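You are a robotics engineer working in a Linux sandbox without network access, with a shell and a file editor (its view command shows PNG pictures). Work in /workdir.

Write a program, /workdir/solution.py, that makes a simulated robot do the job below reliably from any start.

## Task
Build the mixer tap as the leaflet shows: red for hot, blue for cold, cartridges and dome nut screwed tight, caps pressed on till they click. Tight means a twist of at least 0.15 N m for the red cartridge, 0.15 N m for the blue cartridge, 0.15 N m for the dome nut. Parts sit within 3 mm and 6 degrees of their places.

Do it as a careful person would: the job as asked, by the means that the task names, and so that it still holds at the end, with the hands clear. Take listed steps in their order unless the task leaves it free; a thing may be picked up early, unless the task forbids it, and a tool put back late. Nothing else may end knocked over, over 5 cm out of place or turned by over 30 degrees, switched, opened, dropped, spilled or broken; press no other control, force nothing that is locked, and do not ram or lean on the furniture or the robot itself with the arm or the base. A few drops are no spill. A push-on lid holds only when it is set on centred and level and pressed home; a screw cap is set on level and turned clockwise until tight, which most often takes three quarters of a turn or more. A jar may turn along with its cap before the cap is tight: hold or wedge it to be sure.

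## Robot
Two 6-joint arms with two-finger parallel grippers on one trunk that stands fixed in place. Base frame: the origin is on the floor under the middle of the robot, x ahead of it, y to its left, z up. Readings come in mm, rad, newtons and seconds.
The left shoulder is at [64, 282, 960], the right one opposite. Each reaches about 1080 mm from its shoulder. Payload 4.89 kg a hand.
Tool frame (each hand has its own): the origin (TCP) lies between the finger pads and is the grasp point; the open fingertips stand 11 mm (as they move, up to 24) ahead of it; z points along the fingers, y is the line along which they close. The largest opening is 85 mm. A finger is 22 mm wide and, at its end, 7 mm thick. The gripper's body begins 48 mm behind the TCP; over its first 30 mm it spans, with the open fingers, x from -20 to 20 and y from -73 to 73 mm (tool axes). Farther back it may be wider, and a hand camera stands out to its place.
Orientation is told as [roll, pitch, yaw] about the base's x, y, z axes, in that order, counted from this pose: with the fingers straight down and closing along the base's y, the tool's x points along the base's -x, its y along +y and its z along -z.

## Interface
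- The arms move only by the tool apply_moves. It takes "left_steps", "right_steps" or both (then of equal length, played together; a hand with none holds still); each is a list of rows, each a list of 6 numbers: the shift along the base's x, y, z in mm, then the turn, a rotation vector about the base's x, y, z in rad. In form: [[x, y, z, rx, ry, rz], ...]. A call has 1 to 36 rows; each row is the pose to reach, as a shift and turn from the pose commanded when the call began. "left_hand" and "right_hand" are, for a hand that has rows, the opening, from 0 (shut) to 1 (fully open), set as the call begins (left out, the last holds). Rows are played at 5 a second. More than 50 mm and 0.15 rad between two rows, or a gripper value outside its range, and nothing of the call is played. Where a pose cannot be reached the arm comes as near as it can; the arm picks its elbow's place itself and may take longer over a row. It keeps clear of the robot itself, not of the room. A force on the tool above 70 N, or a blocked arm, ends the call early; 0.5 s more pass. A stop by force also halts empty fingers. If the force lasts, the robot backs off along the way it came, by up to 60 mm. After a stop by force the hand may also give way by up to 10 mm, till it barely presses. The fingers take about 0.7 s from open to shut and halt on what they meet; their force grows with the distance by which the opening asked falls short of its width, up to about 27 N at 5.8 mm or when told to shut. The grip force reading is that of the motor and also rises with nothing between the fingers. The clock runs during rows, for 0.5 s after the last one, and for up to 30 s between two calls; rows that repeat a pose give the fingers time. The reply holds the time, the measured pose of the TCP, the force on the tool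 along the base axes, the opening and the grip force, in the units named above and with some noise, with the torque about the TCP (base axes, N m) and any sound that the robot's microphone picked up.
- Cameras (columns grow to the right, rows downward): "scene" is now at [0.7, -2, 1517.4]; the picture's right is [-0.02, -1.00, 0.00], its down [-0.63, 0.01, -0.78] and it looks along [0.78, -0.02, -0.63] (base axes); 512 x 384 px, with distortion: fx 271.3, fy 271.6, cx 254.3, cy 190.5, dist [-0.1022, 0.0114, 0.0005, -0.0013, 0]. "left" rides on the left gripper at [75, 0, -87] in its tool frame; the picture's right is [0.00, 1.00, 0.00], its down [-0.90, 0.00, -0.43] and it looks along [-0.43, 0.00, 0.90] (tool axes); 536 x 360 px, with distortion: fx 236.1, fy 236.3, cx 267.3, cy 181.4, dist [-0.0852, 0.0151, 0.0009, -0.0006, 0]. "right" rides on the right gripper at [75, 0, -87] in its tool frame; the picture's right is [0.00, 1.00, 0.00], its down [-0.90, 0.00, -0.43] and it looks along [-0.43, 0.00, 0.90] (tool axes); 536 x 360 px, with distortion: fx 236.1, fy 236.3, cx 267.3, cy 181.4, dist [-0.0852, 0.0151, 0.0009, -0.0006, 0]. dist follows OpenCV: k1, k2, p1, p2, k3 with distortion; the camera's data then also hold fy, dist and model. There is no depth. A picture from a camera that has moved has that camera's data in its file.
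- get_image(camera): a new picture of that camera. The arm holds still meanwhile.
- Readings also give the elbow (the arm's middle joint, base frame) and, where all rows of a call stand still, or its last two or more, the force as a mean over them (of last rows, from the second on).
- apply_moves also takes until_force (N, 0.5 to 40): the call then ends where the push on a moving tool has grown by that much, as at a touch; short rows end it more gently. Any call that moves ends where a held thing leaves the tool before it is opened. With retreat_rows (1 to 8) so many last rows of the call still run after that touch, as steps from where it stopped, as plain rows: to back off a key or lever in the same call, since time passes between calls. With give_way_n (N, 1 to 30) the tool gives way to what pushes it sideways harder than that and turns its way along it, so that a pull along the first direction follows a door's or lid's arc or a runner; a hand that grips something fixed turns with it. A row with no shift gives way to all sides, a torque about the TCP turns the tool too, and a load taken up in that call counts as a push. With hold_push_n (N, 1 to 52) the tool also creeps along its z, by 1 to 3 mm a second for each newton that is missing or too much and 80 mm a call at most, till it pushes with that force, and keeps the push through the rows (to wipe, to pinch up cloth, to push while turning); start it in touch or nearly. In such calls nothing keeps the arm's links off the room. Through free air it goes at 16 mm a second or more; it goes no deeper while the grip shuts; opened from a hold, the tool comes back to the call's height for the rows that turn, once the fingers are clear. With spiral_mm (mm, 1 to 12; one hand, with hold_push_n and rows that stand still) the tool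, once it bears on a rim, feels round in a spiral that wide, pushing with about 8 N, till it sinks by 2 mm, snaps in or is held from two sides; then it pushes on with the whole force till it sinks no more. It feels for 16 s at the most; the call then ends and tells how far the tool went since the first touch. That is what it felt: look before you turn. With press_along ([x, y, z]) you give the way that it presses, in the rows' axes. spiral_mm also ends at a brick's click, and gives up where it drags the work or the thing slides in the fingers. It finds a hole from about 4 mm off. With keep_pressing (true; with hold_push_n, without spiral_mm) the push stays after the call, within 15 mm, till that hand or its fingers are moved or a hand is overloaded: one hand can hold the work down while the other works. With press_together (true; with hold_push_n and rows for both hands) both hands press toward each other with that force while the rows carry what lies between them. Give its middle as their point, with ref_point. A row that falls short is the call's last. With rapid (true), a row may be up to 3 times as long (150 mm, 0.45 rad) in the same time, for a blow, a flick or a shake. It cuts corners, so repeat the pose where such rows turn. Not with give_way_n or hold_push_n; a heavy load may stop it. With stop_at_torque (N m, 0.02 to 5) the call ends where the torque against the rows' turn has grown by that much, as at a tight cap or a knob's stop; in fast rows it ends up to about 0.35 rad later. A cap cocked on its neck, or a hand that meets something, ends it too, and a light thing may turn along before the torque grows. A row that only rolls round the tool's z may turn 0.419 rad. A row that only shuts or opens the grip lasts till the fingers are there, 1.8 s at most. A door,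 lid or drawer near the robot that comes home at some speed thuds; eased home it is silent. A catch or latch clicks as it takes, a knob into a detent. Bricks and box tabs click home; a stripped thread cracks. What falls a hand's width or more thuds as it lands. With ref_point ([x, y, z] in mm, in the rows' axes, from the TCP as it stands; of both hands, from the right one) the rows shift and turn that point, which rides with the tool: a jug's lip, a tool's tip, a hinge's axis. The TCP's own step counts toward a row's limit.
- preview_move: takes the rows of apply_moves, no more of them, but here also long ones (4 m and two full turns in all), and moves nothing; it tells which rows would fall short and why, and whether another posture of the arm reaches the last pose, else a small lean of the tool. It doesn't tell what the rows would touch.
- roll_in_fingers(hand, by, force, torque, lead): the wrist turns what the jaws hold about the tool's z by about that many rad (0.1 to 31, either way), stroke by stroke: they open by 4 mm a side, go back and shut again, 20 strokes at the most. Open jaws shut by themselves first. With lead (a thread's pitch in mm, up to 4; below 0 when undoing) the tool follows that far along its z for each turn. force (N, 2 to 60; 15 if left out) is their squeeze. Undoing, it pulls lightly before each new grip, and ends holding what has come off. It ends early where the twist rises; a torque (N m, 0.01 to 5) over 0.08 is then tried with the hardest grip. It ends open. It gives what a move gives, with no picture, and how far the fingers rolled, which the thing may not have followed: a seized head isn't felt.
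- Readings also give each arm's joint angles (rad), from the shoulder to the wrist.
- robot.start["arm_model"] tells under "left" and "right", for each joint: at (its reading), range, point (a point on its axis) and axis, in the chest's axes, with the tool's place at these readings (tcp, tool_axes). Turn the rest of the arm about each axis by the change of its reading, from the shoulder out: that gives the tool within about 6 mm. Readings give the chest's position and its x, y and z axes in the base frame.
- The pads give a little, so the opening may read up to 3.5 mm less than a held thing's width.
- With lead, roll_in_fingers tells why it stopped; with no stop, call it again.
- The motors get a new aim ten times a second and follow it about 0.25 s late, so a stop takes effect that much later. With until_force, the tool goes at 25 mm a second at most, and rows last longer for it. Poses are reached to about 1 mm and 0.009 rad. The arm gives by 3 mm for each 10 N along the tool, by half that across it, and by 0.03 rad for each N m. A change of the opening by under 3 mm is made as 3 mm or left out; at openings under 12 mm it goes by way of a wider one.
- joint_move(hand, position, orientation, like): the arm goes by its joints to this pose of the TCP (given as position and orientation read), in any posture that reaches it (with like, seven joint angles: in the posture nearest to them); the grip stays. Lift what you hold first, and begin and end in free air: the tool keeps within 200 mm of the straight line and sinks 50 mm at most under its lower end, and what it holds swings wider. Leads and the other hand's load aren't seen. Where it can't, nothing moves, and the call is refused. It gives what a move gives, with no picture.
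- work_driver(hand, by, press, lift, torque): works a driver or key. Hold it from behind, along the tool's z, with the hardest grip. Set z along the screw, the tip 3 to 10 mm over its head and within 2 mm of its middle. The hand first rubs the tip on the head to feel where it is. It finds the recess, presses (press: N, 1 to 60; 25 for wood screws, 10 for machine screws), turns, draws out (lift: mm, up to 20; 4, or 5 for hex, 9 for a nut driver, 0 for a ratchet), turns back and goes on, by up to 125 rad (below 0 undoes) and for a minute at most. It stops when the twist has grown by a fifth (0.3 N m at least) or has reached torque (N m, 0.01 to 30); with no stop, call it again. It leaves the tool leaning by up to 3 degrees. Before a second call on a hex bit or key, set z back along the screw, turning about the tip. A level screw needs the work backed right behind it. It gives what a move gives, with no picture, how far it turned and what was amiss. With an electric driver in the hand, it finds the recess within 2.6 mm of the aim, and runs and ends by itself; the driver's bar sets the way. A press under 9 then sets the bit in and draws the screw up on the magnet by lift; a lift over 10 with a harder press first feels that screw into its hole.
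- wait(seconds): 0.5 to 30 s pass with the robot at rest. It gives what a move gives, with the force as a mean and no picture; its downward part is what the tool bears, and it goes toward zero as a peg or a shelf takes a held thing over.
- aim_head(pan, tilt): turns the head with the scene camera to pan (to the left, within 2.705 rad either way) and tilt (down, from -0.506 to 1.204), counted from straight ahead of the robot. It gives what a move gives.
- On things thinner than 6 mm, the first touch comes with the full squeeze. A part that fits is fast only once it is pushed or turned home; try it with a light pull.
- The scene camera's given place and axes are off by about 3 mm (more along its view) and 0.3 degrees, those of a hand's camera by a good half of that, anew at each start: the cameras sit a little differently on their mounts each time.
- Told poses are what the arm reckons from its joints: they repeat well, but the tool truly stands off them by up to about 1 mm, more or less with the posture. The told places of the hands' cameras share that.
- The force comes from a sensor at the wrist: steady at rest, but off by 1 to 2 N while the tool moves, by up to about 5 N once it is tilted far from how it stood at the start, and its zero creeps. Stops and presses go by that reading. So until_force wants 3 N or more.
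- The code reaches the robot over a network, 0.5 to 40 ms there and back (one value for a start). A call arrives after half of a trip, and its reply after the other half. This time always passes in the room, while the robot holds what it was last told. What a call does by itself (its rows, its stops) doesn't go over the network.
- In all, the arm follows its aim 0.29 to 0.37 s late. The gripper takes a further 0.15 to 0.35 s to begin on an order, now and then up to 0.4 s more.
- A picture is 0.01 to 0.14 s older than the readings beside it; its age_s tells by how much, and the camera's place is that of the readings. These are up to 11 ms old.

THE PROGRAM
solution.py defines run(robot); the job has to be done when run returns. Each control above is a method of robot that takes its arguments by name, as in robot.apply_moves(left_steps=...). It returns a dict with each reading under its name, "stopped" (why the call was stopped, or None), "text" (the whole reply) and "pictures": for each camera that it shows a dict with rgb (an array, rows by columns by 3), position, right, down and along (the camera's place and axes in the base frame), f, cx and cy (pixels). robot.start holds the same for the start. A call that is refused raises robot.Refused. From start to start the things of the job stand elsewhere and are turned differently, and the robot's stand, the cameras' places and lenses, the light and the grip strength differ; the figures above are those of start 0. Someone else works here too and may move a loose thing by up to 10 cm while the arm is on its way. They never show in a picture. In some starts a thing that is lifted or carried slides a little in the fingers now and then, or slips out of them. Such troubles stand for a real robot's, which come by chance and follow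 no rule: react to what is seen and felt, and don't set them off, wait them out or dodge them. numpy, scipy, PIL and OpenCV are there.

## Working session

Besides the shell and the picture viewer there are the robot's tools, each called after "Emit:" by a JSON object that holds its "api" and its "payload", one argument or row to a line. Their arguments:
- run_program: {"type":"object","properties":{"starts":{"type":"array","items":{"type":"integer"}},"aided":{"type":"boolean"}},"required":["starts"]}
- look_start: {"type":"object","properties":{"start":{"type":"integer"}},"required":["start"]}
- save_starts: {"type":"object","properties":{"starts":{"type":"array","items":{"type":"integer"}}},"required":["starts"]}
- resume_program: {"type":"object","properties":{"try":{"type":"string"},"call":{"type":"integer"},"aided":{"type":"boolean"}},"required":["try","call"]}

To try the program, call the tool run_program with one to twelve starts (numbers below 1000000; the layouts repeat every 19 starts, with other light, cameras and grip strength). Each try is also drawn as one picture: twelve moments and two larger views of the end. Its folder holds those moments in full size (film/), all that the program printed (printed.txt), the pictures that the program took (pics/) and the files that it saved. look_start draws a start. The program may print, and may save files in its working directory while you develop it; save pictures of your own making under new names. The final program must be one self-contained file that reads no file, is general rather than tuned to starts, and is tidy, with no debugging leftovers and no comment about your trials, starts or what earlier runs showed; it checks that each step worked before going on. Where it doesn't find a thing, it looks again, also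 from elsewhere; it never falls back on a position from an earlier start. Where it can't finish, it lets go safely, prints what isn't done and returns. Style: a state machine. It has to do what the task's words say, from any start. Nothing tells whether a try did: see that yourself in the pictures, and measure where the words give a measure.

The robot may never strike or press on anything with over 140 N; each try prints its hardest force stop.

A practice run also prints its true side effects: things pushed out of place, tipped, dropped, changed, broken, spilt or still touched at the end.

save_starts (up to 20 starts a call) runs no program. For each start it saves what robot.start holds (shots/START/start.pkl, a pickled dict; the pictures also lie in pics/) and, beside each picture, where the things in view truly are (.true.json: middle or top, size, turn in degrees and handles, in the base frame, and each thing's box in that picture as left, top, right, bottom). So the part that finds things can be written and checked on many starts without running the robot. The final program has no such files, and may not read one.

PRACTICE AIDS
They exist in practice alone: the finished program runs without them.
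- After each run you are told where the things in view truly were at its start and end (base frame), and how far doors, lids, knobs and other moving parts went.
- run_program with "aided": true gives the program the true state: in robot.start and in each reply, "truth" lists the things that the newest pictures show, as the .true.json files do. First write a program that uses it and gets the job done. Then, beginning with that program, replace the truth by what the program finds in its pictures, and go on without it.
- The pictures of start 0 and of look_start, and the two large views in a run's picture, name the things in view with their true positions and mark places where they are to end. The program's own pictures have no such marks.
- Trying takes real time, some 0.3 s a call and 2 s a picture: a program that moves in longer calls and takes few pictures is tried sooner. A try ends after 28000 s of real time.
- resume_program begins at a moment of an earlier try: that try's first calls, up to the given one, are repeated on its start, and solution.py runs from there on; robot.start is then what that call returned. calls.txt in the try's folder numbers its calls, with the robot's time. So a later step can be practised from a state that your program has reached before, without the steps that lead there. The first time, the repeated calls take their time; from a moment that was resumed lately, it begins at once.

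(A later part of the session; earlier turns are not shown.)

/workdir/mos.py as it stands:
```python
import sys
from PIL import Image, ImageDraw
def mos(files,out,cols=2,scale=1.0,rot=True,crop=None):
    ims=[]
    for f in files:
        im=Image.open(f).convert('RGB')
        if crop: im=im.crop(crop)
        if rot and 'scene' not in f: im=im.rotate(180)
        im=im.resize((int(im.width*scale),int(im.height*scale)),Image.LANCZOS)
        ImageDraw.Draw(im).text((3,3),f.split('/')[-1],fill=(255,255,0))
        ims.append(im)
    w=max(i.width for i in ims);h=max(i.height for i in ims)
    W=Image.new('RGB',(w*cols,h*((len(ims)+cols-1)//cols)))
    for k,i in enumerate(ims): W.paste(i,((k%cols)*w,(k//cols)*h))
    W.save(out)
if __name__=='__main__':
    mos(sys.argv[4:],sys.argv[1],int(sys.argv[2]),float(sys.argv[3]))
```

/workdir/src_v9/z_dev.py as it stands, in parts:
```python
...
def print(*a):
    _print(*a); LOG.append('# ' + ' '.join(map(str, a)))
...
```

View /tmp/caps.png

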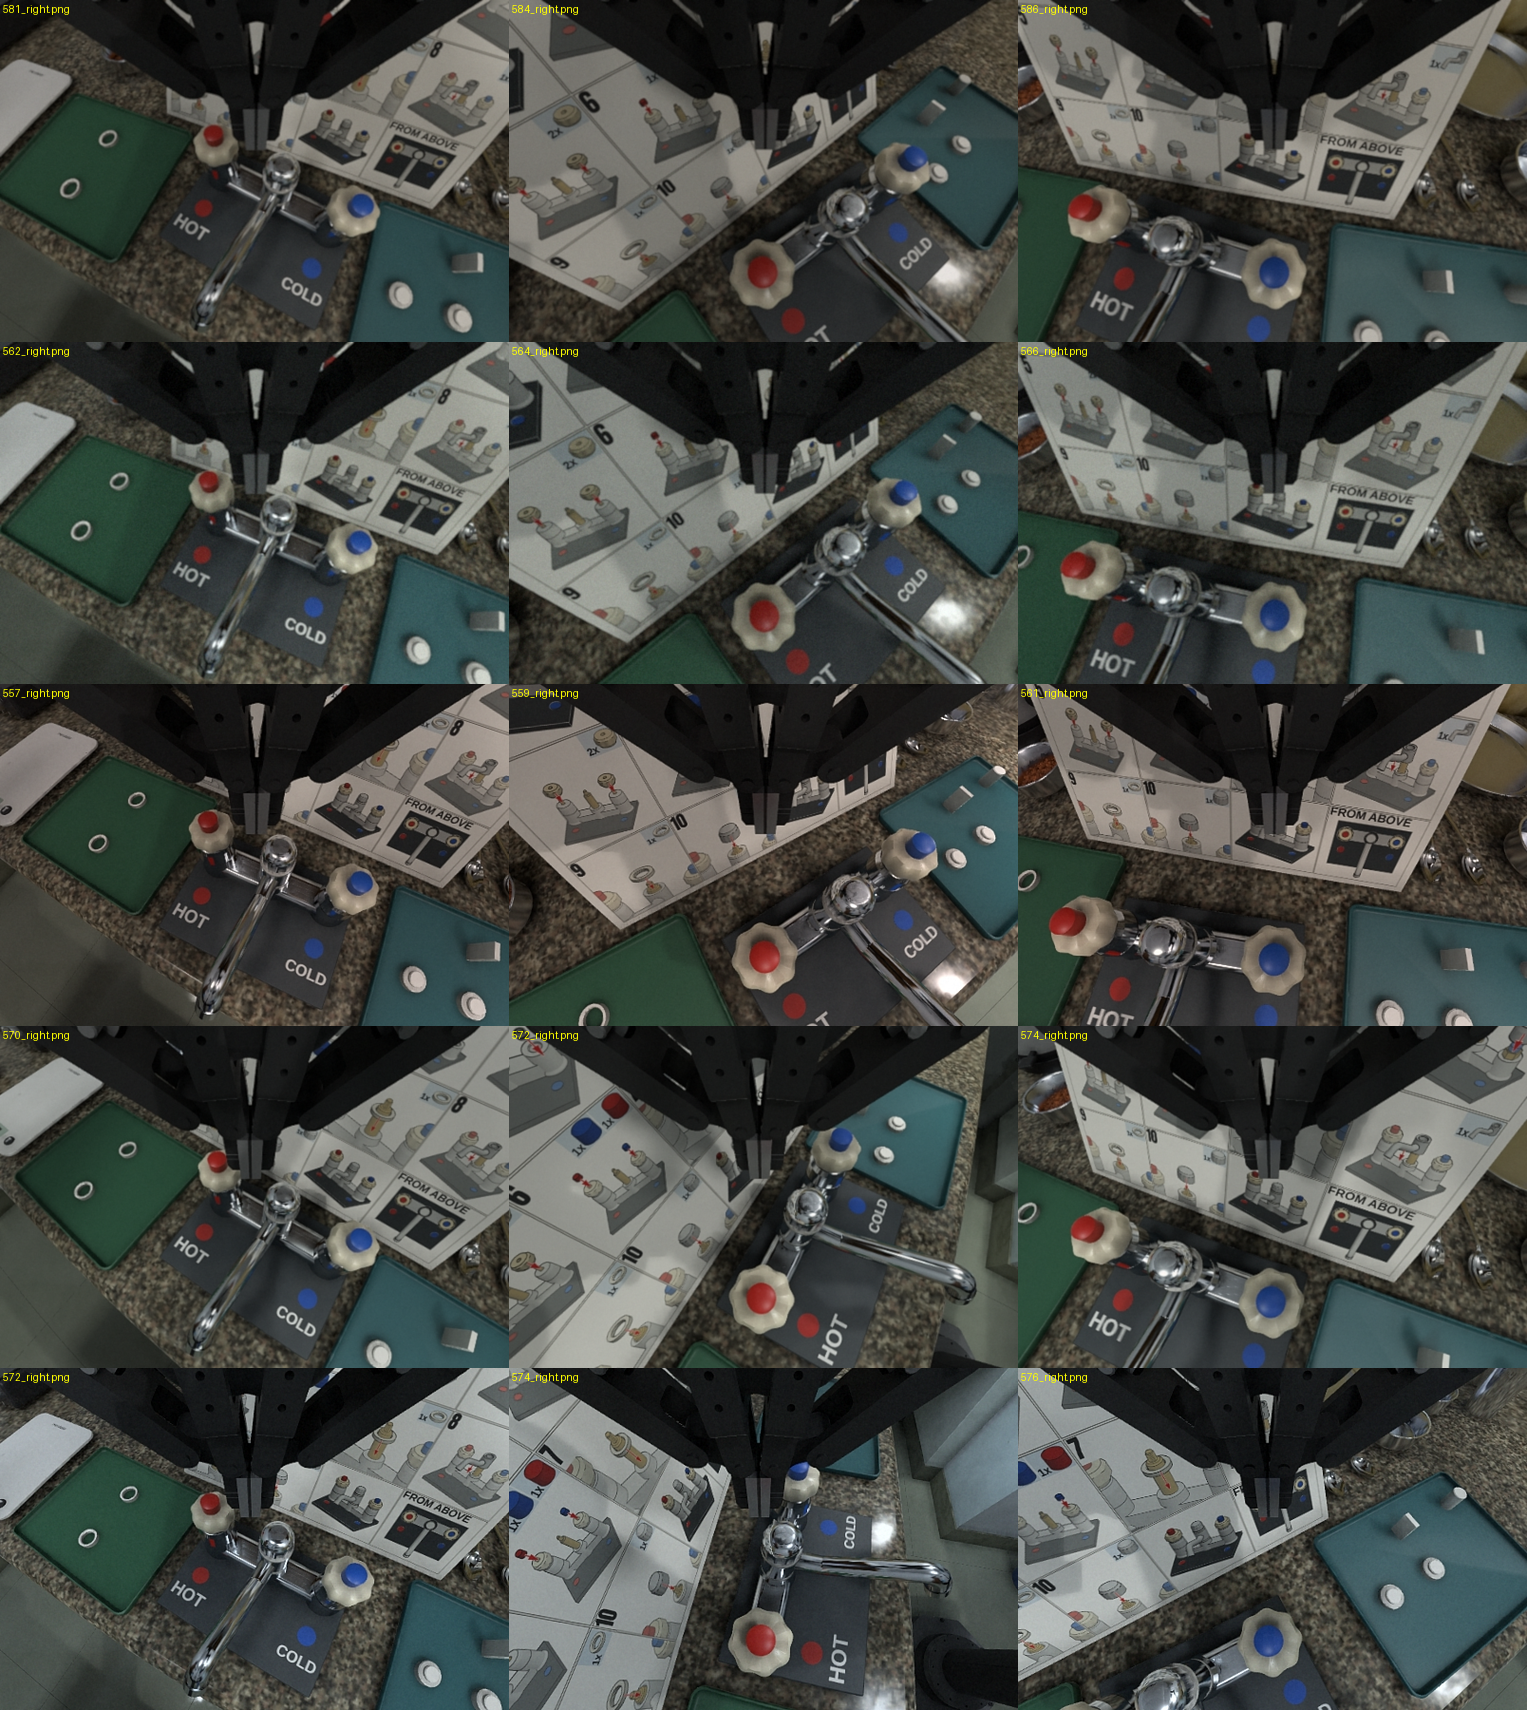

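View /tmp/rings.png

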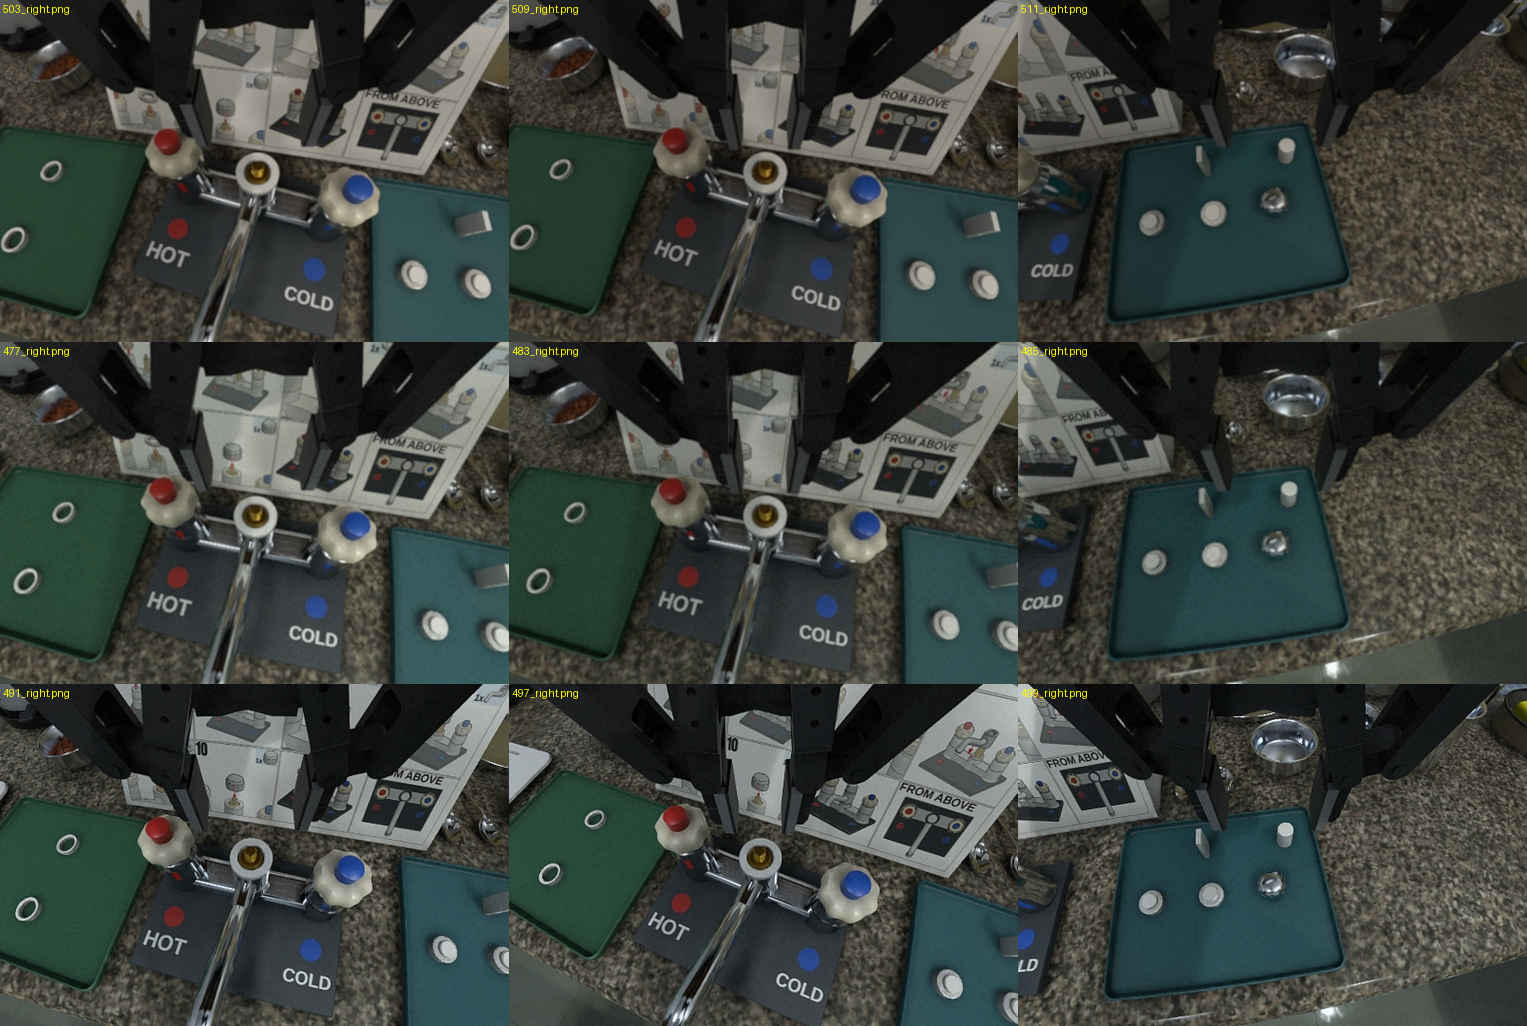

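Emit:
{"api": "run_program", "payload": {
  "starts": [145,162,163,164,165,166,167,168,169,170,171,172]
}}

```text
start 145: the program ran to its end; ended at 1353 s after 591 calls; force stops 0; side effects: none; picture: runs/052_start145/film.png
truly, at the start (base frame, mm): mixer body middle [720.0, -66.0, 912.0], turned -93.0 degrees; rubber seal middle [675.0, -245.0, 868.0], turned 180.0 degrees; chrome cover middle [695.0, 270.0, 878.0], turned -180.0 degrees; tap handle middle [785.0, 270.0, 875.0], turned -180.0 degrees; glide ring middle [735.0, -250.0, 874.0], turned -180.0 degrees; rubber seal middle [675.0, -300.0, 868.0], turned 180.0 degrees; chrome cover middle [695.0, 110.0, 878.0], turned -180.0 degrees; tap handle middle [785.0, 110.0, 875.0], turned -180.0 degrees; glide ring middle [735.0, -320.0, 874.0], turned -180.0 degrees; swivel spout middle [795.0, -349.0, 899.0], turned 180.0 degrees; red cartridge middle [785.0, 190.0, 897.0], turned 180.0 degrees; red handle cap middle [675.0, -415.0, 870.0], turned -180.0 degrees; blue cartridge middle [695.0, 190.0, 897.0], turned 180.0 degrees; blue handle cap middle [675.0, -360.0, 870.0], turned 180.0 degrees; dome nut middle [735.0, -390.0, 875.0], turned -180.0 degrees; green tray middle [740.0, 190.0, 866.0], turned -90.0 degrees
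truly, at the end (base frame, mm): mixer body middle [719.0, -66.0, 912.0], turned -93.0 degrees; chrome cover middle [751.0, -142.0, 924.0], turned 140.0 degrees; tap handle middle [759.0, 7.0, 949.0], turned 176.0 degrees; glide ring middle [755.0, -68.0, 909.0], turned -84.0 degrees; chrome cover middle [758.0, 8.0, 924.0], turned 180.0 degrees; tap handle middle [750.0, -142.0, 949.0], turned 131.0 degrees; glide ring middle [755.0, -68.0, 950.0], turned -125.0 degrees; swivel spout middle [688.0, -64.0, 944.0], turned -93.0 degrees; red handle cap middle [759.0, 7.0, 967.0], turned -146.0 degrees; blue cartridge middle [750.0, -142.0, 936.0], turned 117.0 degrees; blue handle cap middle [750.0, -142.0, 967.0], turned -156.0 degrees; dome nut middle [754.0, -68.0, 964.0], turned -140.0 degrees; kitchen scale tare button middle [664.0, 375.0, 879.0], slid to -0.0 (shut 0.0, open 2.0); kitchen scale middle [750.0, 430.0, 869.0], turned -90.0 degrees; teal tray middle [740.0, -330.0, 881.0], turned -90.0 degrees; potato middle [710.0, 640.0, 886.0], turned -180.0 degrees
truly, parts that move: kitchen scale tare button slides from 0 (shut) to 2 (open) mm: -0 at the start, -0 to -0 on the way, -0 at the end
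Step 2, rubber seal: it slipped out of the fingers
Step 11, glide ring: it did not go in
Step 11, glide ring: it did not go in
Step 13, glide ring: it stands 5 mm too high
The tap is built.

start 162: the program ran to its end; ended at 1179 s after 499 calls; force stops 0; side effects: none; picture: runs/052_start162/film.png
truly, at the start (base frame, mm): mixer body middle [743.0, -14.0, 912.0], turned -88.0 degrees; rubber seal middle [675.0, -195.0, 868.0], turned 180.0 degrees; chrome cover middle [695.0, 320.0, 878.0], turned 180.0 degrees; tap handle middle [785.0, 320.0, 875.0], turned 180.0 degrees; glide ring middle [735.0, -200.0, 874.0], turned 180.0 degrees; rubber seal middle [675.0, -250.0, 868.0], turned 180.0 degrees; chrome cover middle [695.0, 160.0, 878.0], turned 180.0 degrees; tap handle middle [785.0, 160.0, 875.0], turned 180.0 degrees; glide ring middle [735.0, -270.0, 874.0], turned 180.0 degrees; swivel spout middle [795.0, -299.0, 899.0], turned 180.0 degrees; red cartridge middle [785.0, 240.0, 897.0], turned 180.0 degrees; red handle cap middle [675.0, -365.0, 870.0], turned 180.0 degrees; blue cartridge middle [695.0, 240.0, 897.0], turned 180.0 degrees; blue handle cap middle [675.0, -310.0, 870.0], turned 180.0 degrees; dome nut middle [735.0, -340.0, 875.0], turned 180.0 degrees; kitchen scale tare button middle [664.0, 425.0, 879.0], slid to -0.0 (shut 0.0, open 2.0)
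truly, at the end (base frame, mm): mixer body middle [743.0, -14.0, 912.0], turned -88.0 degrees; chrome cover middle [776.0, 61.0, 924.0], turned 151.0 degrees; tap handle middle [776.0, 61.0, 949.0], turned -177.0 degrees; glide ring middle [779.0, -13.0, 909.0], turned -140.0 degrees; chrome cover middle [781.0, -89.0, 924.0], turned 179.0 degrees; tap handle middle [780.0, -89.0, 949.0], turned 137.0 degrees; glide ring middle [778.0, -13.0, 950.0], turned -170.0 degrees; swivel spout middle [712.0, -15.0, 944.0], turned -89.0 degrees; red handle cap middle [776.0, 62.0, 967.0], turned -147.0 degrees; blue cartridge middle [780.0, -88.0, 936.0], turned -171.0 degrees; blue handle cap middle [780.0, -88.0, 967.0], turned -170.0 degrees; dome nut middle [778.0, -13.0, 964.0], turned -150.0 degrees; kitchen scale middle [750.0, 480.0, 869.0], turned -90.0 degrees; teal tray middle [740.0, -281.0, 881.0], turned -90.0 degrees; green tray middle [740.0, 240.0, 866.0], turned -90.0 degrees; potato middle [710.0, 690.0, 886.0], turned 180.0 degrees
truly, parts that move: kitchen scale tare button slides from 0 (shut) to 2 (open) mm: -0 at the start, -0 to -0 on the way, -0 at the end
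The tap is built.

start 163: the program ran to its end; ended at 1138 s after 500 calls; force stops 0; side effects: none; picture: runs/052_start163/film.png
truly, at the start (base frame, mm): mixer body middle [666.0, -15.0, 912.0], turned -84.0 degrees; rubber seal middle [612.0, -228.0, 868.0], turned 180.0 degrees; chrome cover middle [645.0, 320.0, 878.0], turned 180.0 degrees; tap handle middle [735.0, 320.0, 875.0], turned 180.0 degrees; glide ring middle [672.0, -234.0, 874.0], turned 180.0 degrees; rubber seal middle [612.0, -283.0, 868.0], turned 180.0 degrees; chrome cover middle [645.0, 160.0, 878.0], turned 180.0 degrees; tap handle middle [735.0, 160.0, 875.0], turned 180.0 degrees; glide ring middle [672.0, -304.0, 874.0], turned 180.0 degrees; swivel spout middle [731.0, -333.0, 899.0], turned 180.0 degrees; red cartridge middle [735.0, 240.0, 897.0], turned 180.0 degrees; red handle cap middle [611.0, -398.0, 870.0], turned 180.0 degrees; blue cartridge middle [645.0, 240.0, 897.0], turned 180.0 degrees; blue handle cap middle [611.0, -343.0, 870.0], turned 180.0 degrees; dome nut middle [671.0, -374.0, 875.0], turned 180.0 degrees; teal tray middle [677.0, -314.0, 881.0], turned -90.0 degrees
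truly, at the end (base frame, mm): mixer body middle [667.0, -15.0, 912.0], turned -84.0 degrees; chrome cover middle [694.0, 64.0, 924.0], turned 151.0 degrees; tap handle middle [694.0, 64.0, 949.0], turned 142.0 degrees; glide ring middle [702.0, -11.0, 909.0], turned -121.0 degrees; chrome cover middle [709.0, -85.0, 924.0], turned 161.0 degrees; tap handle middle [709.0, -86.0, 949.0], turned 143.0 degrees; glide ring middle [702.0, -11.0, 950.0], turned -161.0 degrees; swivel spout middle [635.0, -17.0, 944.0], turned -85.0 degrees; red cartridge middle [694.0, 63.0, 936.0], turned -165.0 degrees; blue cartridge middle [709.0, -86.0, 936.0], turned -174.0 degrees; blue handle cap middle [709.0, -86.0, 967.0], turned -146.0 degrees; dome nut middle [701.0, -11.0, 964.0], turned -145.0 degrees; kitchen scale middle [700.0, 480.0, 869.0], turned -90.0 degrees; teal tray middle [677.0, -314.0, 881.0], turned -90.0 degrees; green tray middle [690.0, 240.0, 866.0], turned -90.0 degrees; potato middle [660.0, 690.0, 886.0], turned 180.0 degrees
truly, parts that move: kitchen scale tare button slides from 0 (shut) to 2 (open) mm: -0 at the start, -0 to -0 on the way, -0 at the end; top drawer slides from 0 (shut) to 515 (open) mm: -0 at the start, -0 to -0 on the way, -0 at the end
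Step 5, chrome cover: it is not there on a closer look
The tap is built.

start 164: the program ran to its end; ended at 1314 s after 561 calls; force stops 0; side effects: none; picture: runs/052_start164/film.png
truly, at the start (base frame, mm): mixer body middle [720.0, -67.0, 912.0], turned -93.0 degrees; rubber seal middle [675.0, -245.0, 868.0], turned 180.0 degrees; chrome cover middle [695.0, 270.0, 878.0], turned 180.0 degrees; tap handle middle [785.0, 270.0, 875.0], turned 180.0 degrees; glide ring middle [735.0, -250.0, 874.0], turned 180.0 degrees; rubber seal middle [675.0, -300.0, 868.0], turned 180.0 degrees; chrome cover middle [695.0, 110.0, 878.0], turned 180.0 degrees; tap handle middle [785.0, 110.0, 875.0], turned 180.0 degrees; glide ring middle [735.0, -320.0, 874.0], turned 180.0 degrees; swivel spout middle [795.0, -349.0, 899.0], turned 180.0 degrees; red cartridge middle [785.0, 190.0, 897.0], turned 180.0 degrees; red handle cap middle [675.0, -415.0, 870.0], turned 180.0 degrees; blue cartridge middle [695.0, 190.0, 897.0], turned 180.0 degrees; blue handle cap middle [675.0, -360.0, 870.0], turned 180.0 degrees; dome nut middle [735.0, -390.0, 875.0], turned 180.0 degrees; kitchen scale tare button middle [664.0, 375.0, 879.0], slid to -0.0 (shut 0.0, open 2.0)
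truly, at the end (base frame, mm): mixer body middle [719.0, -66.0, 912.0], turned -93.0 degrees; chrome cover middle [750.0, -143.0, 924.0], turned 140.0 degrees; tap handle middle [759.0, 6.0, 949.0], turned 178.0 degrees; glide ring middle [755.0, -69.0, 909.0], turned -144.0 degrees; chrome cover middle [759.0, 6.0, 924.0], turned 180.0 degrees; tap handle middle [749.0, -144.0, 949.0], turned 131.0 degrees; glide ring middle [754.0, -68.0, 950.0], turned 174.0 degrees; swivel spout middle [688.0, -65.0, 944.0], turned -93.0 degrees; red handle cap middle [759.0, 7.0, 968.0], turned -145.0 degrees; blue cartridge middle [750.0, -143.0, 936.0], turned 163.0 degrees; dome nut middle [754.0, -69.0, 964.0], turned -140.0 degrees; kitchen scale middle [750.0, 430.0, 869.0], turned -90.0 degrees; teal tray middle [740.0, -330.0, 881.0], turned -90.0 degrees; potato middle [710.0, 640.0, 886.0], turned 180.0 degrees
truly, parts that move: kitchen scale tare button slides from 0 (shut) to 2 (open) mm: -0 at the start, -0 to -0 on the way, -0 at the end; top drawer slides from 0 (shut) to 515 (open) mm: -0 at the start, -0 to -0 on the way, -0 at the end
Step 8, tap handle: it stood 6 degrees askew
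Step 12, swivel spout: it slipped out of the fingers
Step 12, swivel spout: it is found out of its place
The tap is built.

start 165: the program ran to its end; ended at 1256 s after 547 calls; force stops 0; side effects: none; picture: runs/052_start165/film.png
truly, at the start (base frame, mm): mixer body middle [812.0, -28.0, 912.0], turned -93.0 degrees; rubber seal middle [725.0, -195.0, 868.0], turned 180.0 degrees; chrome cover middle [732.0, 307.0, 878.0], turned 180.0 degrees; tap handle middle [822.0, 307.0, 875.0], turned 180.0 degrees; glide ring middle [785.0, -200.0, 874.0], turned -180.0 degrees; rubber seal middle [725.0, -250.0, 868.0], turned 180.0 degrees; chrome cover middle [731.0, 147.0, 878.0], turned 180.0 degrees; tap handle middle [821.0, 147.0, 875.0], turned 180.0 degrees; glide ring middle [785.0, -270.0, 874.0], turned -180.0 degrees; swivel spout middle [845.0, -299.0, 899.0], turned 180.0 degrees; red cartridge middle [822.0, 227.0, 897.0], turned 180.0 degrees; red handle cap middle [725.0, -365.0, 870.0], turned -180.0 degrees; blue cartridge middle [732.0, 227.0, 897.0], turned 180.0 degrees; blue handle cap middle [725.0, -310.0, 870.0], turned 180.0 degrees; dome nut middle [785.0, -340.0, 875.0], turned -180.0 degrees; kitchen scale tare button middle [714.0, 425.0, 879.0], slid to -0.0 (shut 0.0, open 2.0)
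truly, at the end (base frame, mm): mixer body middle [811.0, -28.0, 912.0], turned -93.0 degrees; chrome cover middle [841.0, -105.0, 924.0], turned 130.0 degrees; tap handle middle [850.0, 45.0, 949.0], turned 178.0 degrees; glide ring middle [847.0, -30.0, 909.0], turned -141.0 degrees; chrome cover middle [851.0, 44.0, 924.0], turned 160.0 degrees; tap handle middle [842.0, -104.0, 949.0], turned 86.0 degrees; swivel spout middle [780.0, -25.0, 944.0], turned -94.0 degrees; red cartridge middle [851.0, 45.0, 936.0], turned -163.0 degrees; red handle cap middle [851.0, 45.0, 967.0], turned -146.0 degrees; dome nut middle [846.0, -30.0, 964.0], turned -153.0 degrees; kitchen scale middle [800.0, 480.0, 869.0], turned -90.0 degrees; teal tray middle [790.0, -280.0, 881.0], turned -90.0 degrees
truly, parts that move: kitchen scale tare button slides from 0 (shut) to 2 (open) mm: -0 at the start, -0 to -0 on the way, -0 at the end
Step 8, tap handle: it stood -8 degrees askew
The tap is built.

start 166: the program ran to its end; ended at 1218 s after 526 calls; force stops 0; side effects: none; picture: runs/052_start166/film.png
truly, at the start (base frame, mm): mixer body middle [798.0, 35.0, 912.0], turned -92.0 degrees; rubber seal middle [725.0, -138.0, 868.0], turned 180.0 degrees; chrome cover middle [745.0, 370.0, 878.0], turned -180.0 degrees; tap handle middle [835.0, 370.0, 875.0], turned -180.0 degrees; glide ring middle [785.0, -143.0, 874.0], turned 180.0 degrees; rubber seal middle [724.0, -193.0, 868.0], turned 180.0 degrees; chrome cover middle [745.0, 210.0, 878.0], turned -180.0 degrees; tap handle middle [835.0, 210.0, 875.0], turned -180.0 degrees; glide ring middle [784.0, -213.0, 874.0], turned 180.0 degrees; swivel spout middle [844.0, -242.0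, 899.0], turned 180.0 degrees; red cartridge middle [835.0, 290.0, 897.0], turned 180.0 degrees; red handle cap middle [724.0, -308.0, 870.0], turned 180.0 degrees; blue cartridge middle [745.0, 290.0, 897.0], turned 180.0 degrees; blue handle cap middle [724.0, -253.0, 870.0], turned 180.0 degrees; dome nut middle [784.0, -283.0, 875.0], turned 180.0 degrees; kitchen scale tare button middle [714.0, 475.0, 879.0], slid to -0.0 (shut 0.0, open 2.0)
truly, at the end (base frame, mm): mixer body middle [799.0, 34.0, 912.0], turned -92.0 degrees; chrome cover middle [837.0, 107.0, 924.0], turned 139.0 degrees; tap handle middle [836.0, 108.0, 949.0], turned 178.0 degrees; glide ring middle [834.0, 33.0, 909.0], turned -132.0 degrees; chrome cover middle [831.0, -41.0, 924.0], turned 170.0 degrees; tap handle middle [830.0, -42.0, 949.0], turned 178.0 degrees; glide ring middle [833.0, 33.0, 950.0], turned -169.0 degrees; swivel spout middle [767.0, 34.0, 944.0], turned -91.0 degrees; red handle cap middle [836.0, 108.0, 967.0], turned -151.0 degrees; blue handle cap middle [831.0, -42.0, 967.0], turned -160.0 degrees; dome nut middle [834.0, 33.0, 964.0], turned -155.0 degrees; kitchen scale middle [800.0, 530.0, 869.0], turned -90.0 degrees; green tray middle [790.0, 290.0, 866.0], turned -90.0 degrees
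truly, parts that move: kitchen scale tare button slides from 0 (shut) to 2 (open) mm: -0 at the start, -0 to -0 on the way, -0 at the end; kettle switch turns from 0 (shut) to 14 (open) degrees: 0 at the start, 0 to 0 on the way, 0 at the end; top drawer slides from 0 (shut) to 515 (open) mm: -0 at the start, -0 to -0 on the way, -0 at the end
Step 14, dome nut: the spout pointed -3 degrees off
The tap is built.

start 167: the program ran to its end; ended at 1177 s after 520 calls; force stops 0; side effects: none; picture: runs/052_start167/film.png
truly, at the start (base frame, mm): mixer body middle [734.0, -41.0, 912.0], turned 175.0 degrees; rubber seal middle [672.0, -220.0, 868.0], turned 179.0 degrees; chrome cover middle [682.0, 312.0, 878.0], turned -180.0 degrees; tap handle middle [772.0, 312.0, 875.0], turned -180.0 degrees; glide ring middle [732.0, -226.0, 874.0], turned 179.0 degrees; rubber seal middle [671.0, -275.0, 868.0], turned 179.0 degrees; chrome cover middle [682.0, 152.0, 878.0], turned -180.0 degrees; tap handle middle [772.0, 152.0, 875.0], turned -180.0 degrees; glide ring middle [731.0, -296.0, 874.0], turned 179.0 degrees; swivel spout middle [791.0, -326.0, 899.0], turned 179.0 degrees; red cartridge middle [772.0, 232.0, 897.0], turned -180.0 degrees; red handle cap middle [670.0, -390.0, 870.0], turned 179.0 degrees; blue cartridge middle [682.0, 232.0, 897.0], turned -180.0 degrees; blue handle cap middle [671.0, -335.0, 870.0], turned 179.0 degrees; dome nut middle [730.0, -366.0, 875.0], turned 179.0 degrees; green tray middle [727.0, 232.0, 866.0], turned -90.0 degrees
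truly, at the end (base frame, mm): mixer body middle [734.0, -41.0, 912.0], turned 175.0 degrees; chrome cover middle [656.0, -69.0, 924.0], turned 150.0 degrees; tap handle middle [806.0, -82.0, 949.0], turned 176.0 degrees; glide ring middle [731.0, -76.0, 950.0], turned -111.0 degrees; chrome cover middle [806.0, -83.0, 924.0], turned 160.0 degrees; tap handle middle [657.0, -70.0, 949.0], turned 176.0 degrees; glide ring middle [732.0, -77.0, 909.0], turned -161.0 degrees; swivel spout middle [737.0, -10.0, 944.0], turned 175.0 degrees; red cartridge middle [806.0, -82.0, 936.0], turned -172.0 degrees; red handle cap middle [806.0, -82.0, 967.0], turned -156.0 degrees; blue cartridge middle [657.0, -70.0, 936.0], turned -175.0 degrees; blue handle cap middle [657.0, -70.0, 967.0], turned -161.0 degrees; dome nut middle [731.0, -76.0, 964.0], turned -147.0 degrees; kitchen scale middle [750.0, 480.0, 869.0], turned -90.0 degrees; teal tray middle [736.0, -306.0, 881.0], turned -91.0 degrees; green tray middle [727.0, 232.0, 866.0], turned -90.0 degrees
truly, parts that move: kitchen scale tare button slides from 0 (shut) to 2 (open) mm: -0 at the start, -0 to -0 on the way, -0 at the end; top drawer slides from 0 (shut) to 515 (open) mm: -0 at the start, -0 to -0 on the way, -0 at the end
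Step 8, tap handle: it is not there on a closer look
The tap is built.

start 168: the program ran to its end; ended at 1246 s after 538 calls; force stops 0; side effects: none; picture: runs/052_start168/film.png
truly, at the start (base frame, mm): mixer body middle [784.0, -61.0, 912.0], turned -93.0 degrees; rubber seal middle [725.0, -275.0, 868.0], turned 179.0 degrees; chrome cover middle [744.0, 277.0, 878.0], turned 177.0 degrees; tap handle middle [834.0, 272.0, 875.0], turned 177.0 degrees; glide ring middle [785.0, -281.0, 874.0], turned 179.0 degrees; rubber seal middle [723.0, -330.0, 868.0], turned 179.0 degrees; chrome cover middle [736.0, 117.0, 878.0], turned 177.0 degrees; tap handle middle [826.0, 112.0, 875.0], turned 177.0 degrees; glide ring middle [783.0, -351.0, 874.0], turned 179.0 degrees; swivel spout middle [842.0, -382.0, 899.0], turned 179.0 degrees; red cartridge middle [830.0, 192.0, 897.0], turned 177.0 degrees; red handle cap middle [721.0, -445.0, 870.0], turned 179.0 degrees; blue cartridge middle [740.0, 197.0, 897.0], turned 177.0 degrees; blue handle cap middle [722.0, -390.0, 870.0], turned 179.0 degrees; dome nut middle [781.0, -421.0, 875.0], turned 179.0 degrees; kitchen scale tare button middle [714.0, 375.0, 879.0], slid to -0.0 (shut 0.0, open 2.0)
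truly, at the end (base frame, mm): mixer body middle [784.0, -62.0, 912.0], turned -93.0 degrees; chrome cover middle [824.0, 12.0, 924.0], turned 147.0 degrees; tap handle middle [815.0, -138.0, 949.0], turned 132.0 degrees; glide ring middle [820.0, -64.0, 909.0], turned -131.0 degrees; chrome cover middle [815.0, -139.0, 924.0], turned 177.0 degrees; tap handle middle [824.0, 12.0, 949.0], turned 177.0 degrees; swivel spout middle [753.0, -59.0, 944.0], turned -94.0 degrees; red handle cap middle [824.0, 11.0, 967.0], turned -150.0 degrees; blue cartridge middle [815.0, -139.0, 936.0], turned 0.0 degrees; dome nut middle [819.0, -64.0, 964.0], turned -143.0 degrees; teal tray middle [788.0, -362.0, 881.0], turned -91.0 degrees; kitchen scale middle [800.0, 430.0, 869.0], turned -90.0 degrees; potato middle [760.0, 640.0, 886.0], turned 180.0 degrees
truly, parts that move: kitchen scale tare button slides from 0 (shut) to 2 (open) mm: -0 at the start, -0 to -0 on the way, -0 at the end; kettle switch turns from 0 (shut) to 14 (open) degrees: 0 at the start, 0 to 0 on the way, 0 at the end; top drawer slides from 0 (shut) to 515 (open) mm: -0 at the start, -0 to -0 on the way, -0 at the end
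Step 6, chrome cover: the fingers did not get it
Step 6, chrome cover: it is not where it was
Step 8, tap handle: it stood -5 degrees askew
The tap is built.

start 169: the program ran to its end; ended at 1227 s after 522 calls; force stops 0; side effects: none; picture: runs/052_start169/film.png
truly, at the start (base frame, mm): mixer body middle [751.0, -122.0, 912.0], turned -96.0 degrees; rubber seal middle [675.0, -295.0, 868.0], turned 180.0 degrees; chrome cover middle [688.0, 227.0, 878.0], turned -179.0 degrees; tap handle middle [778.0, 228.0, 875.0], turned -179.0 degrees; glide ring middle [735.0, -300.0, 874.0], turned 180.0 degrees; rubber seal middle [675.0, -350.0, 868.0], turned 180.0 degrees; chrome cover middle [690.0, 67.0, 878.0], turned -179.0 degrees; tap handle middle [780.0, 68.0, 875.0], turned -179.0 degrees; glide ring middle [735.0, -370.0, 874.0], turned 180.0 degrees; swivel spout middle [795.0, -399.0, 899.0], turned 180.0 degrees; red cartridge middle [779.0, 148.0, 897.0], turned -179.0 degrees; red handle cap middle [675.0, -465.0, 870.0], turned 180.0 degrees; blue cartridge middle [689.0, 147.0, 897.0], turned -179.0 degrees; blue handle cap middle [675.0, -410.0, 870.0], turned 180.0 degrees; dome nut middle [735.0, -440.0, 875.0], turned 180.0 degrees; kitchen scale tare button middle [664.0, 325.0, 879.0], slid to -0.0 (shut 0.0, open 2.0)
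truly, at the end (base frame, mm): mixer body middle [751.0, -122.0, 912.0], turned -96.0 degrees; chrome cover middle [779.0, -199.0, 924.0], turned 160.0 degrees; tap handle middle [778.0, -200.0, 949.0], turned 85.0 degrees; glide ring middle [786.0, -125.0, 909.0], turned -131.0 degrees; chrome cover middle [793.0, -51.0, 924.0], turned 175.0 degrees; tap handle middle [794.0, -51.0, 949.0], turned 175.0 degrees; swivel spout middle [720.0, -118.0, 944.0], turned -96.0 degrees; red cartridge middle [793.0, -50.0, 936.0], turned -160.0 degrees; red handle cap middle [793.0, -50.0, 967.0], turned -144.0 degrees; blue cartridge middle [778.0, -200.0, 936.0], turned 165.0 degrees; blue handle cap middle [778.0, -200.0, 967.0], turned -156.0 degrees; dome nut middle [786.0, -125.0, 964.0], turned -153.0 degrees; teal tray middle [740.0, -380.0, 881.0], turned -90.0 degrees; potato middle [710.0, 590.0, 886.0], turned 180.0 degrees; kitchen scale middle [750.0, 380.0, 869.0], turned -90.0 degrees
truly, parts that move: kitchen scale tare button slides from 0 (shut) to 2 (open) mm: -0 at the start, -0 to -0 on the way, -0 at the end
Step 8, tap handle: it stood -10 degrees askew
The tap is built.

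start 170: the program ran to its end; ended at 1347 s after 585 calls; force stops 0; side effects: none; picture: runs/052_start170/film.png
truly, at the start (base frame, mm): mixer body middle [812.0, -16.0, 912.0], turned -93.0 degrees; rubber seal middle [719.0, -192.0, 868.0], turned 179.0 degrees; chrome cover middle [745.0, 320.0, 878.0], turned 180.0 degrees; tap handle middle [835.0, 320.0, 875.0], turned 180.0 degrees; glide ring middle [779.0, -198.0, 874.0], turned 179.0 degrees; rubber seal middle [718.0, -247.0, 868.0], turned 179.0 degrees; chrome cover middle [745.0, 160.0, 878.0], turned 180.0 degrees; tap handle middle [835.0, 160.0, 875.0], turned 180.0 degrees; glide ring middle [777.0, -268.0, 874.0], turned 179.0 degrees; swivel spout middle [837.0, -299.0, 899.0], turned 179.0 degrees; red cartridge middle [835.0, 240.0, 897.0], turned 180.0 degrees; red handle cap middle [716.0, -362.0, 870.0], turned 179.0 degrees; blue cartridge middle [745.0, 240.0, 897.0], turned 180.0 degrees; blue handle cap middle [717.0, -307.0, 870.0], turned 179.0 degrees; dome nut middle [776.0, -338.0, 875.0], turned 179.0 degrees; kitchen scale tare button middle [714.0, 425.0, 879.0], slid to -0.0 (shut 0.0, open 2.0)
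truly, at the end (base frame, mm): mixer body middle [812.0, -17.0, 912.0], turned -93.0 degrees; chrome cover middle [851.0, 56.0, 924.0], turned 150.0 degrees; tap handle middle [851.0, 56.0, 949.0], turned 177.0 degrees; glide ring middle [847.0, -19.0, 950.0], turned 147.0 degrees; chrome cover middle [843.0, -94.0, 924.0], turned 155.0 degrees; tap handle middle [843.0, -94.0, 949.0], turned 131.0 degrees; glide ring middle [848.0, -19.0, 909.0], turned -129.0 degrees; swivel spout middle [781.0, -15.0, 944.0], turned -93.0 degrees; red cartridge middle [851.0, 56.0, 936.0], turned -163.0 degrees; red handle cap middle [851.0, 56.0, 967.0], turned -147.0 degrees; blue cartridge middle [843.0, -93.0, 936.0], turned -163.0 degrees; blue handle cap middle [843.0, -93.0, 967.0], turned -171.0 degrees; dome nut middle [847.0, -18.0, 964.0], turned -167.0 degrees; kitchen scale middle [800.0, 480.0, 869.0], turned -90.0 degrees; teal tray middle [782.0, -279.0, 881.0], turned -91.0 degrees
truly, parts that move: kitchen scale tare button slides from 0 (shut) to 2 (open) mm: -0 at the start, -0 to -0 on the way, -0 at the end
Step 6, chrome cover: the fingers did not get it
Step 6, chrome cover: it is not where it was
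Step 8, tap handle: it stood -10 degrees askew
Step 12, swivel spout: the spout pointed -3 degrees off
The tap is built.

start 171: the program ran to its end; ended at 1246 s after 553 calls; force stops 0; side effects: none; picture: runs/052_start171/film.png
truly, at the start (base frame, mm): mixer body middle [787.0, -81.0, 912.0], turned -3.0 degrees; rubber seal middle [724.0, -235.0, 868.0], turned 180.0 degrees; chrome cover middle [745.0, 270.0, 878.0], turned 180.0 degrees; tap handle middle [835.0, 270.0, 875.0], turned 180.0 degrees; glide ring middle [784.0, -240.0, 874.0], turned 180.0 degrees; rubber seal middle [723.0, -290.0, 868.0], turned 180.0 degrees; chrome cover middle [745.0, 110.0, 878.0], turned 180.0 degrees; tap handle middle [835.0, 110.0, 875.0], turned 180.0 degrees; glide ring middle [783.0, -310.0, 874.0], turned 180.0 degrees; swivel spout middle [843.0, -339.0, 899.0], turned 180.0 degrees; red cartridge middle [835.0, 190.0, 897.0], turned 180.0 degrees; red handle cap middle [723.0, -405.0, 870.0], turned 180.0 degrees; blue cartridge middle [745.0, 190.0, 897.0], turned 180.0 degrees; blue handle cap middle [723.0, -350.0, 870.0], turned 180.0 degrees; dome nut middle [783.0, -380.0, 875.0], turned 180.0 degrees; kitchen scale tare button middle [714.0, 375.0, 879.0], slid to -0.0 (shut 0.0, open 2.0)
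truly, at the end (base frame, mm): mixer body middle [787.0, -82.0, 912.0], turned -3.0 degrees; chrome cover middle [715.0, -41.0, 924.0], turned 150.0 degrees; tap handle middle [864.0, -51.0, 949.0], turned -138.0 degrees; glide ring middle [789.0, -47.0, 950.0], turned -159.0 degrees; tap handle middle [714.0, -42.0, 949.0], turned 178.0 degrees; glide ring middle [789.0, -46.0, 909.0], turned -159.0 degrees; swivel spout middle [785.0, -113.0, 944.0], turned -3.0 degrees; red cartridge middle [714.0, -42.0, 936.0], turned -176.0 degrees; red handle cap middle [714.0, -42.0, 967.0], turned -148.0 degrees; blue cartridge middle [864.0, -51.0, 936.0], turned 175.0 degrees; blue handle cap middle [864.0, -51.0, 967.0], turned -146.0 degrees; dome nut middle [789.0, -47.0, 964.0], turned -147.0 degrees; kitchen scale middle [800.0, 430.0, 869.0], turned -90.0 degrees; teal tray middle [788.0, -320.0, 881.0], turned -90.0 degrees; potato middle [760.0, 640.0, 886.0], turned 180.0 degrees
truly, parts that move: kitchen scale tare button slides from 0 (shut) to 2 (open) mm: -0 at the start, -0 to -0 on the way, -0 at the end
Step 5, chrome cover: it is not there on a closer look
Step 8, tap handle: it stood 5 degrees askew
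The tap is built.

start 172: the program ran to its end; ended at 1250 s after 537 calls; force stops 0; side effects: none; picture: runs/052_start172/film.png
truly, at the start (base frame, mm): mixer body middle [756.0, -18.0, 912.0], turned -95.0 degrees; rubber seal middle [675.0, -195.0, 868.0], turned 180.0 degrees; chrome cover middle [695.0, 320.0, 878.0], turned 180.0 degrees; tap handle middle [785.0, 320.0, 875.0], turned 180.0 degrees; glide ring middle [735.0, -200.0, 874.0], turned 180.0 degrees; rubber seal middle [675.0, -250.0, 868.0], turned 180.0 degrees; chrome cover middle [695.0, 160.0, 878.0], turned 180.0 degrees; tap handle middle [785.0, 160.0, 875.0], turned 180.0 degrees; glide ring middle [735.0, -270.0, 874.0], turned 180.0 degrees; swivel spout middle [795.0, -299.0, 899.0], turned 180.0 degrees; red cartridge middle [785.0, 240.0, 897.0], turned 180.0 degrees; red handle cap middle [675.0, -365.0, 870.0], turned 180.0 degrees; blue cartridge middle [695.0, 240.0, 897.0], turned 180.0 degrees; blue handle cap middle [675.0, -310.0, 870.0], turned 180.0 degrees; dome nut middle [735.0, -340.0, 875.0], turned 180.0 degrees; teal tray middle [740.0, -280.0, 881.0], turned -90.0 degrees
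truly, at the end (base frame, mm): mixer body middle [756.0, -18.0, 912.0], turned -95.0 degrees; chrome cover middle [799.0, 53.0, 924.0], turned 140.0 degrees; tap handle middle [784.0, -96.0, 949.0], turned 175.0 degrees; glide ring middle [791.0, -21.0, 950.0], turned 179.0 degrees; chrome cover middle [785.0, -96.0, 924.0], turned 146.0 degrees; tap handle middle [798.0, 53.0, 949.0], turned 176.0 degrees; glide ring middle [792.0, -21.0, 909.0], turned -131.0 degrees; swivel spout middle [725.0, -14.0, 944.0], turned -96.0 degrees; red handle cap middle [798.0, 53.0, 967.0], turned -146.0 degrees; blue cartridge middle [784.0, -96.0, 936.0], turned -173.0 degrees; blue handle cap middle [784.0, -96.0, 967.0], turned -154.0 degrees; dome nut middle [791.0, -21.0, 964.0], turned -154.0 degrees; kitchen scale middle [750.0, 480.0, 869.0], turned -90.0 degrees; teal tray middle [740.0, -280.0, 881.0], turned -90.0 degrees; green tray middle [740.0, 240.0, 866.0], turned -90.0 degrees; potato middle [710.0, 690.0, 886.0], turned 180.0 degrees
truly, parts that move: kitchen scale tare button slides from 0 (shut) to 2 (open) mm: -0 at the start, -0 to -0 on the way, -0 at the end
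Step 6, chrome cover: the fingers did not get it
Step 6, chrome cover: it is not where it was
The tap is built.
```

```bash
cd /workdir && python - <<'E'
import glob
from mos import mos
files=[]
for r in ['163','164','165','168','171']:
    p=sorted(glob.glob(f'runs/052_start{r}/pics/*.png'))
    files+=p[-3:]
mos(files,'/tmp/caps.png',3,0.9)
files=[]
for r in ['165','168','169']:
    p=sorted(glob.glob(f'runs/052_start{r}/pics/*.png'))
    files+=p[-9:-7]
mos(files,'/tmp/rings.png',3,0.9)
p=sorted(glob.glob(f'runs/052_start171/pics/*.png'))
print([x.split('/')[-1] for x in p])
E
ls runs/052_start171/film
```

```text
['000_left.png', '000_right.png', '000_scene.png', '004_scene.png', '007_left.png', '009_left.png', '012_left.png', '014_left.png', '017_left.png', '028_right.png', '030_right.png', '033_right.png', '035_right.png', '038_right.png', '046_right.png', '050_left.png', '054_right.png', '057_right.png', '061_right.png', '069_right.png', '077_right.png', '083_right.png', '085_right.png', '087_right.png', '091_right.png', '099_right.png', '106_right.png', '113_right.png', '116_left.png', '119_left.png', '122_left.png', '130_left.png', '173_left.png', '181_right.png', '183_right.png', '186_right.png', '194_right.png', '202_right.png', '253_right.png', '260_right.png', '262_right.png', '265_right.png', '268_left.png', '271_left.png', '273_left.png', '276_left.png', '284_left.png', '292_left.png', '298_left.png', '300_left.png', '303_left.png', '311_left.png', '317_left.png', '324_left.png', '326_left.png', '329_left.png', '336_left.png', '343_left.png', '349_left.png', '351_left.png', '353_left.png', '356_left.png', '363_left.png', '370_left.png', '376_left.png', '386_left.png', '393_left.png', '399_left.png', '402_right.png', '405_right.png', '408_right.png', '415_right.png',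 '421_right.png', '427_right.png', '430_right.png', '433_right.png', '440_right.png', '447_right.png', '453_right.png', '455_right.png', '459_right.png', '466_right.png', '473_right.png', '480_right.png', '482_right.png', '485_right.png', '493_right.png', '499_right.png', '506_right.png', '508_right.png', '510_right.png', '513_right.png', '520_right.png', '526_right.png', '532_right.png', '535_right.png', '538_right.png', '545_right.png', '600_right.png', '606_right.png', '608_right.png', '610_right.png']
00_0s.png
01_33s.png
02_89s.png
03_131s.png
04_185s.png
05_269s.png
06_422s.png
07_593s.png
08_741s.png
09_867s.png
10_1078s.png
11_1246s.png
```

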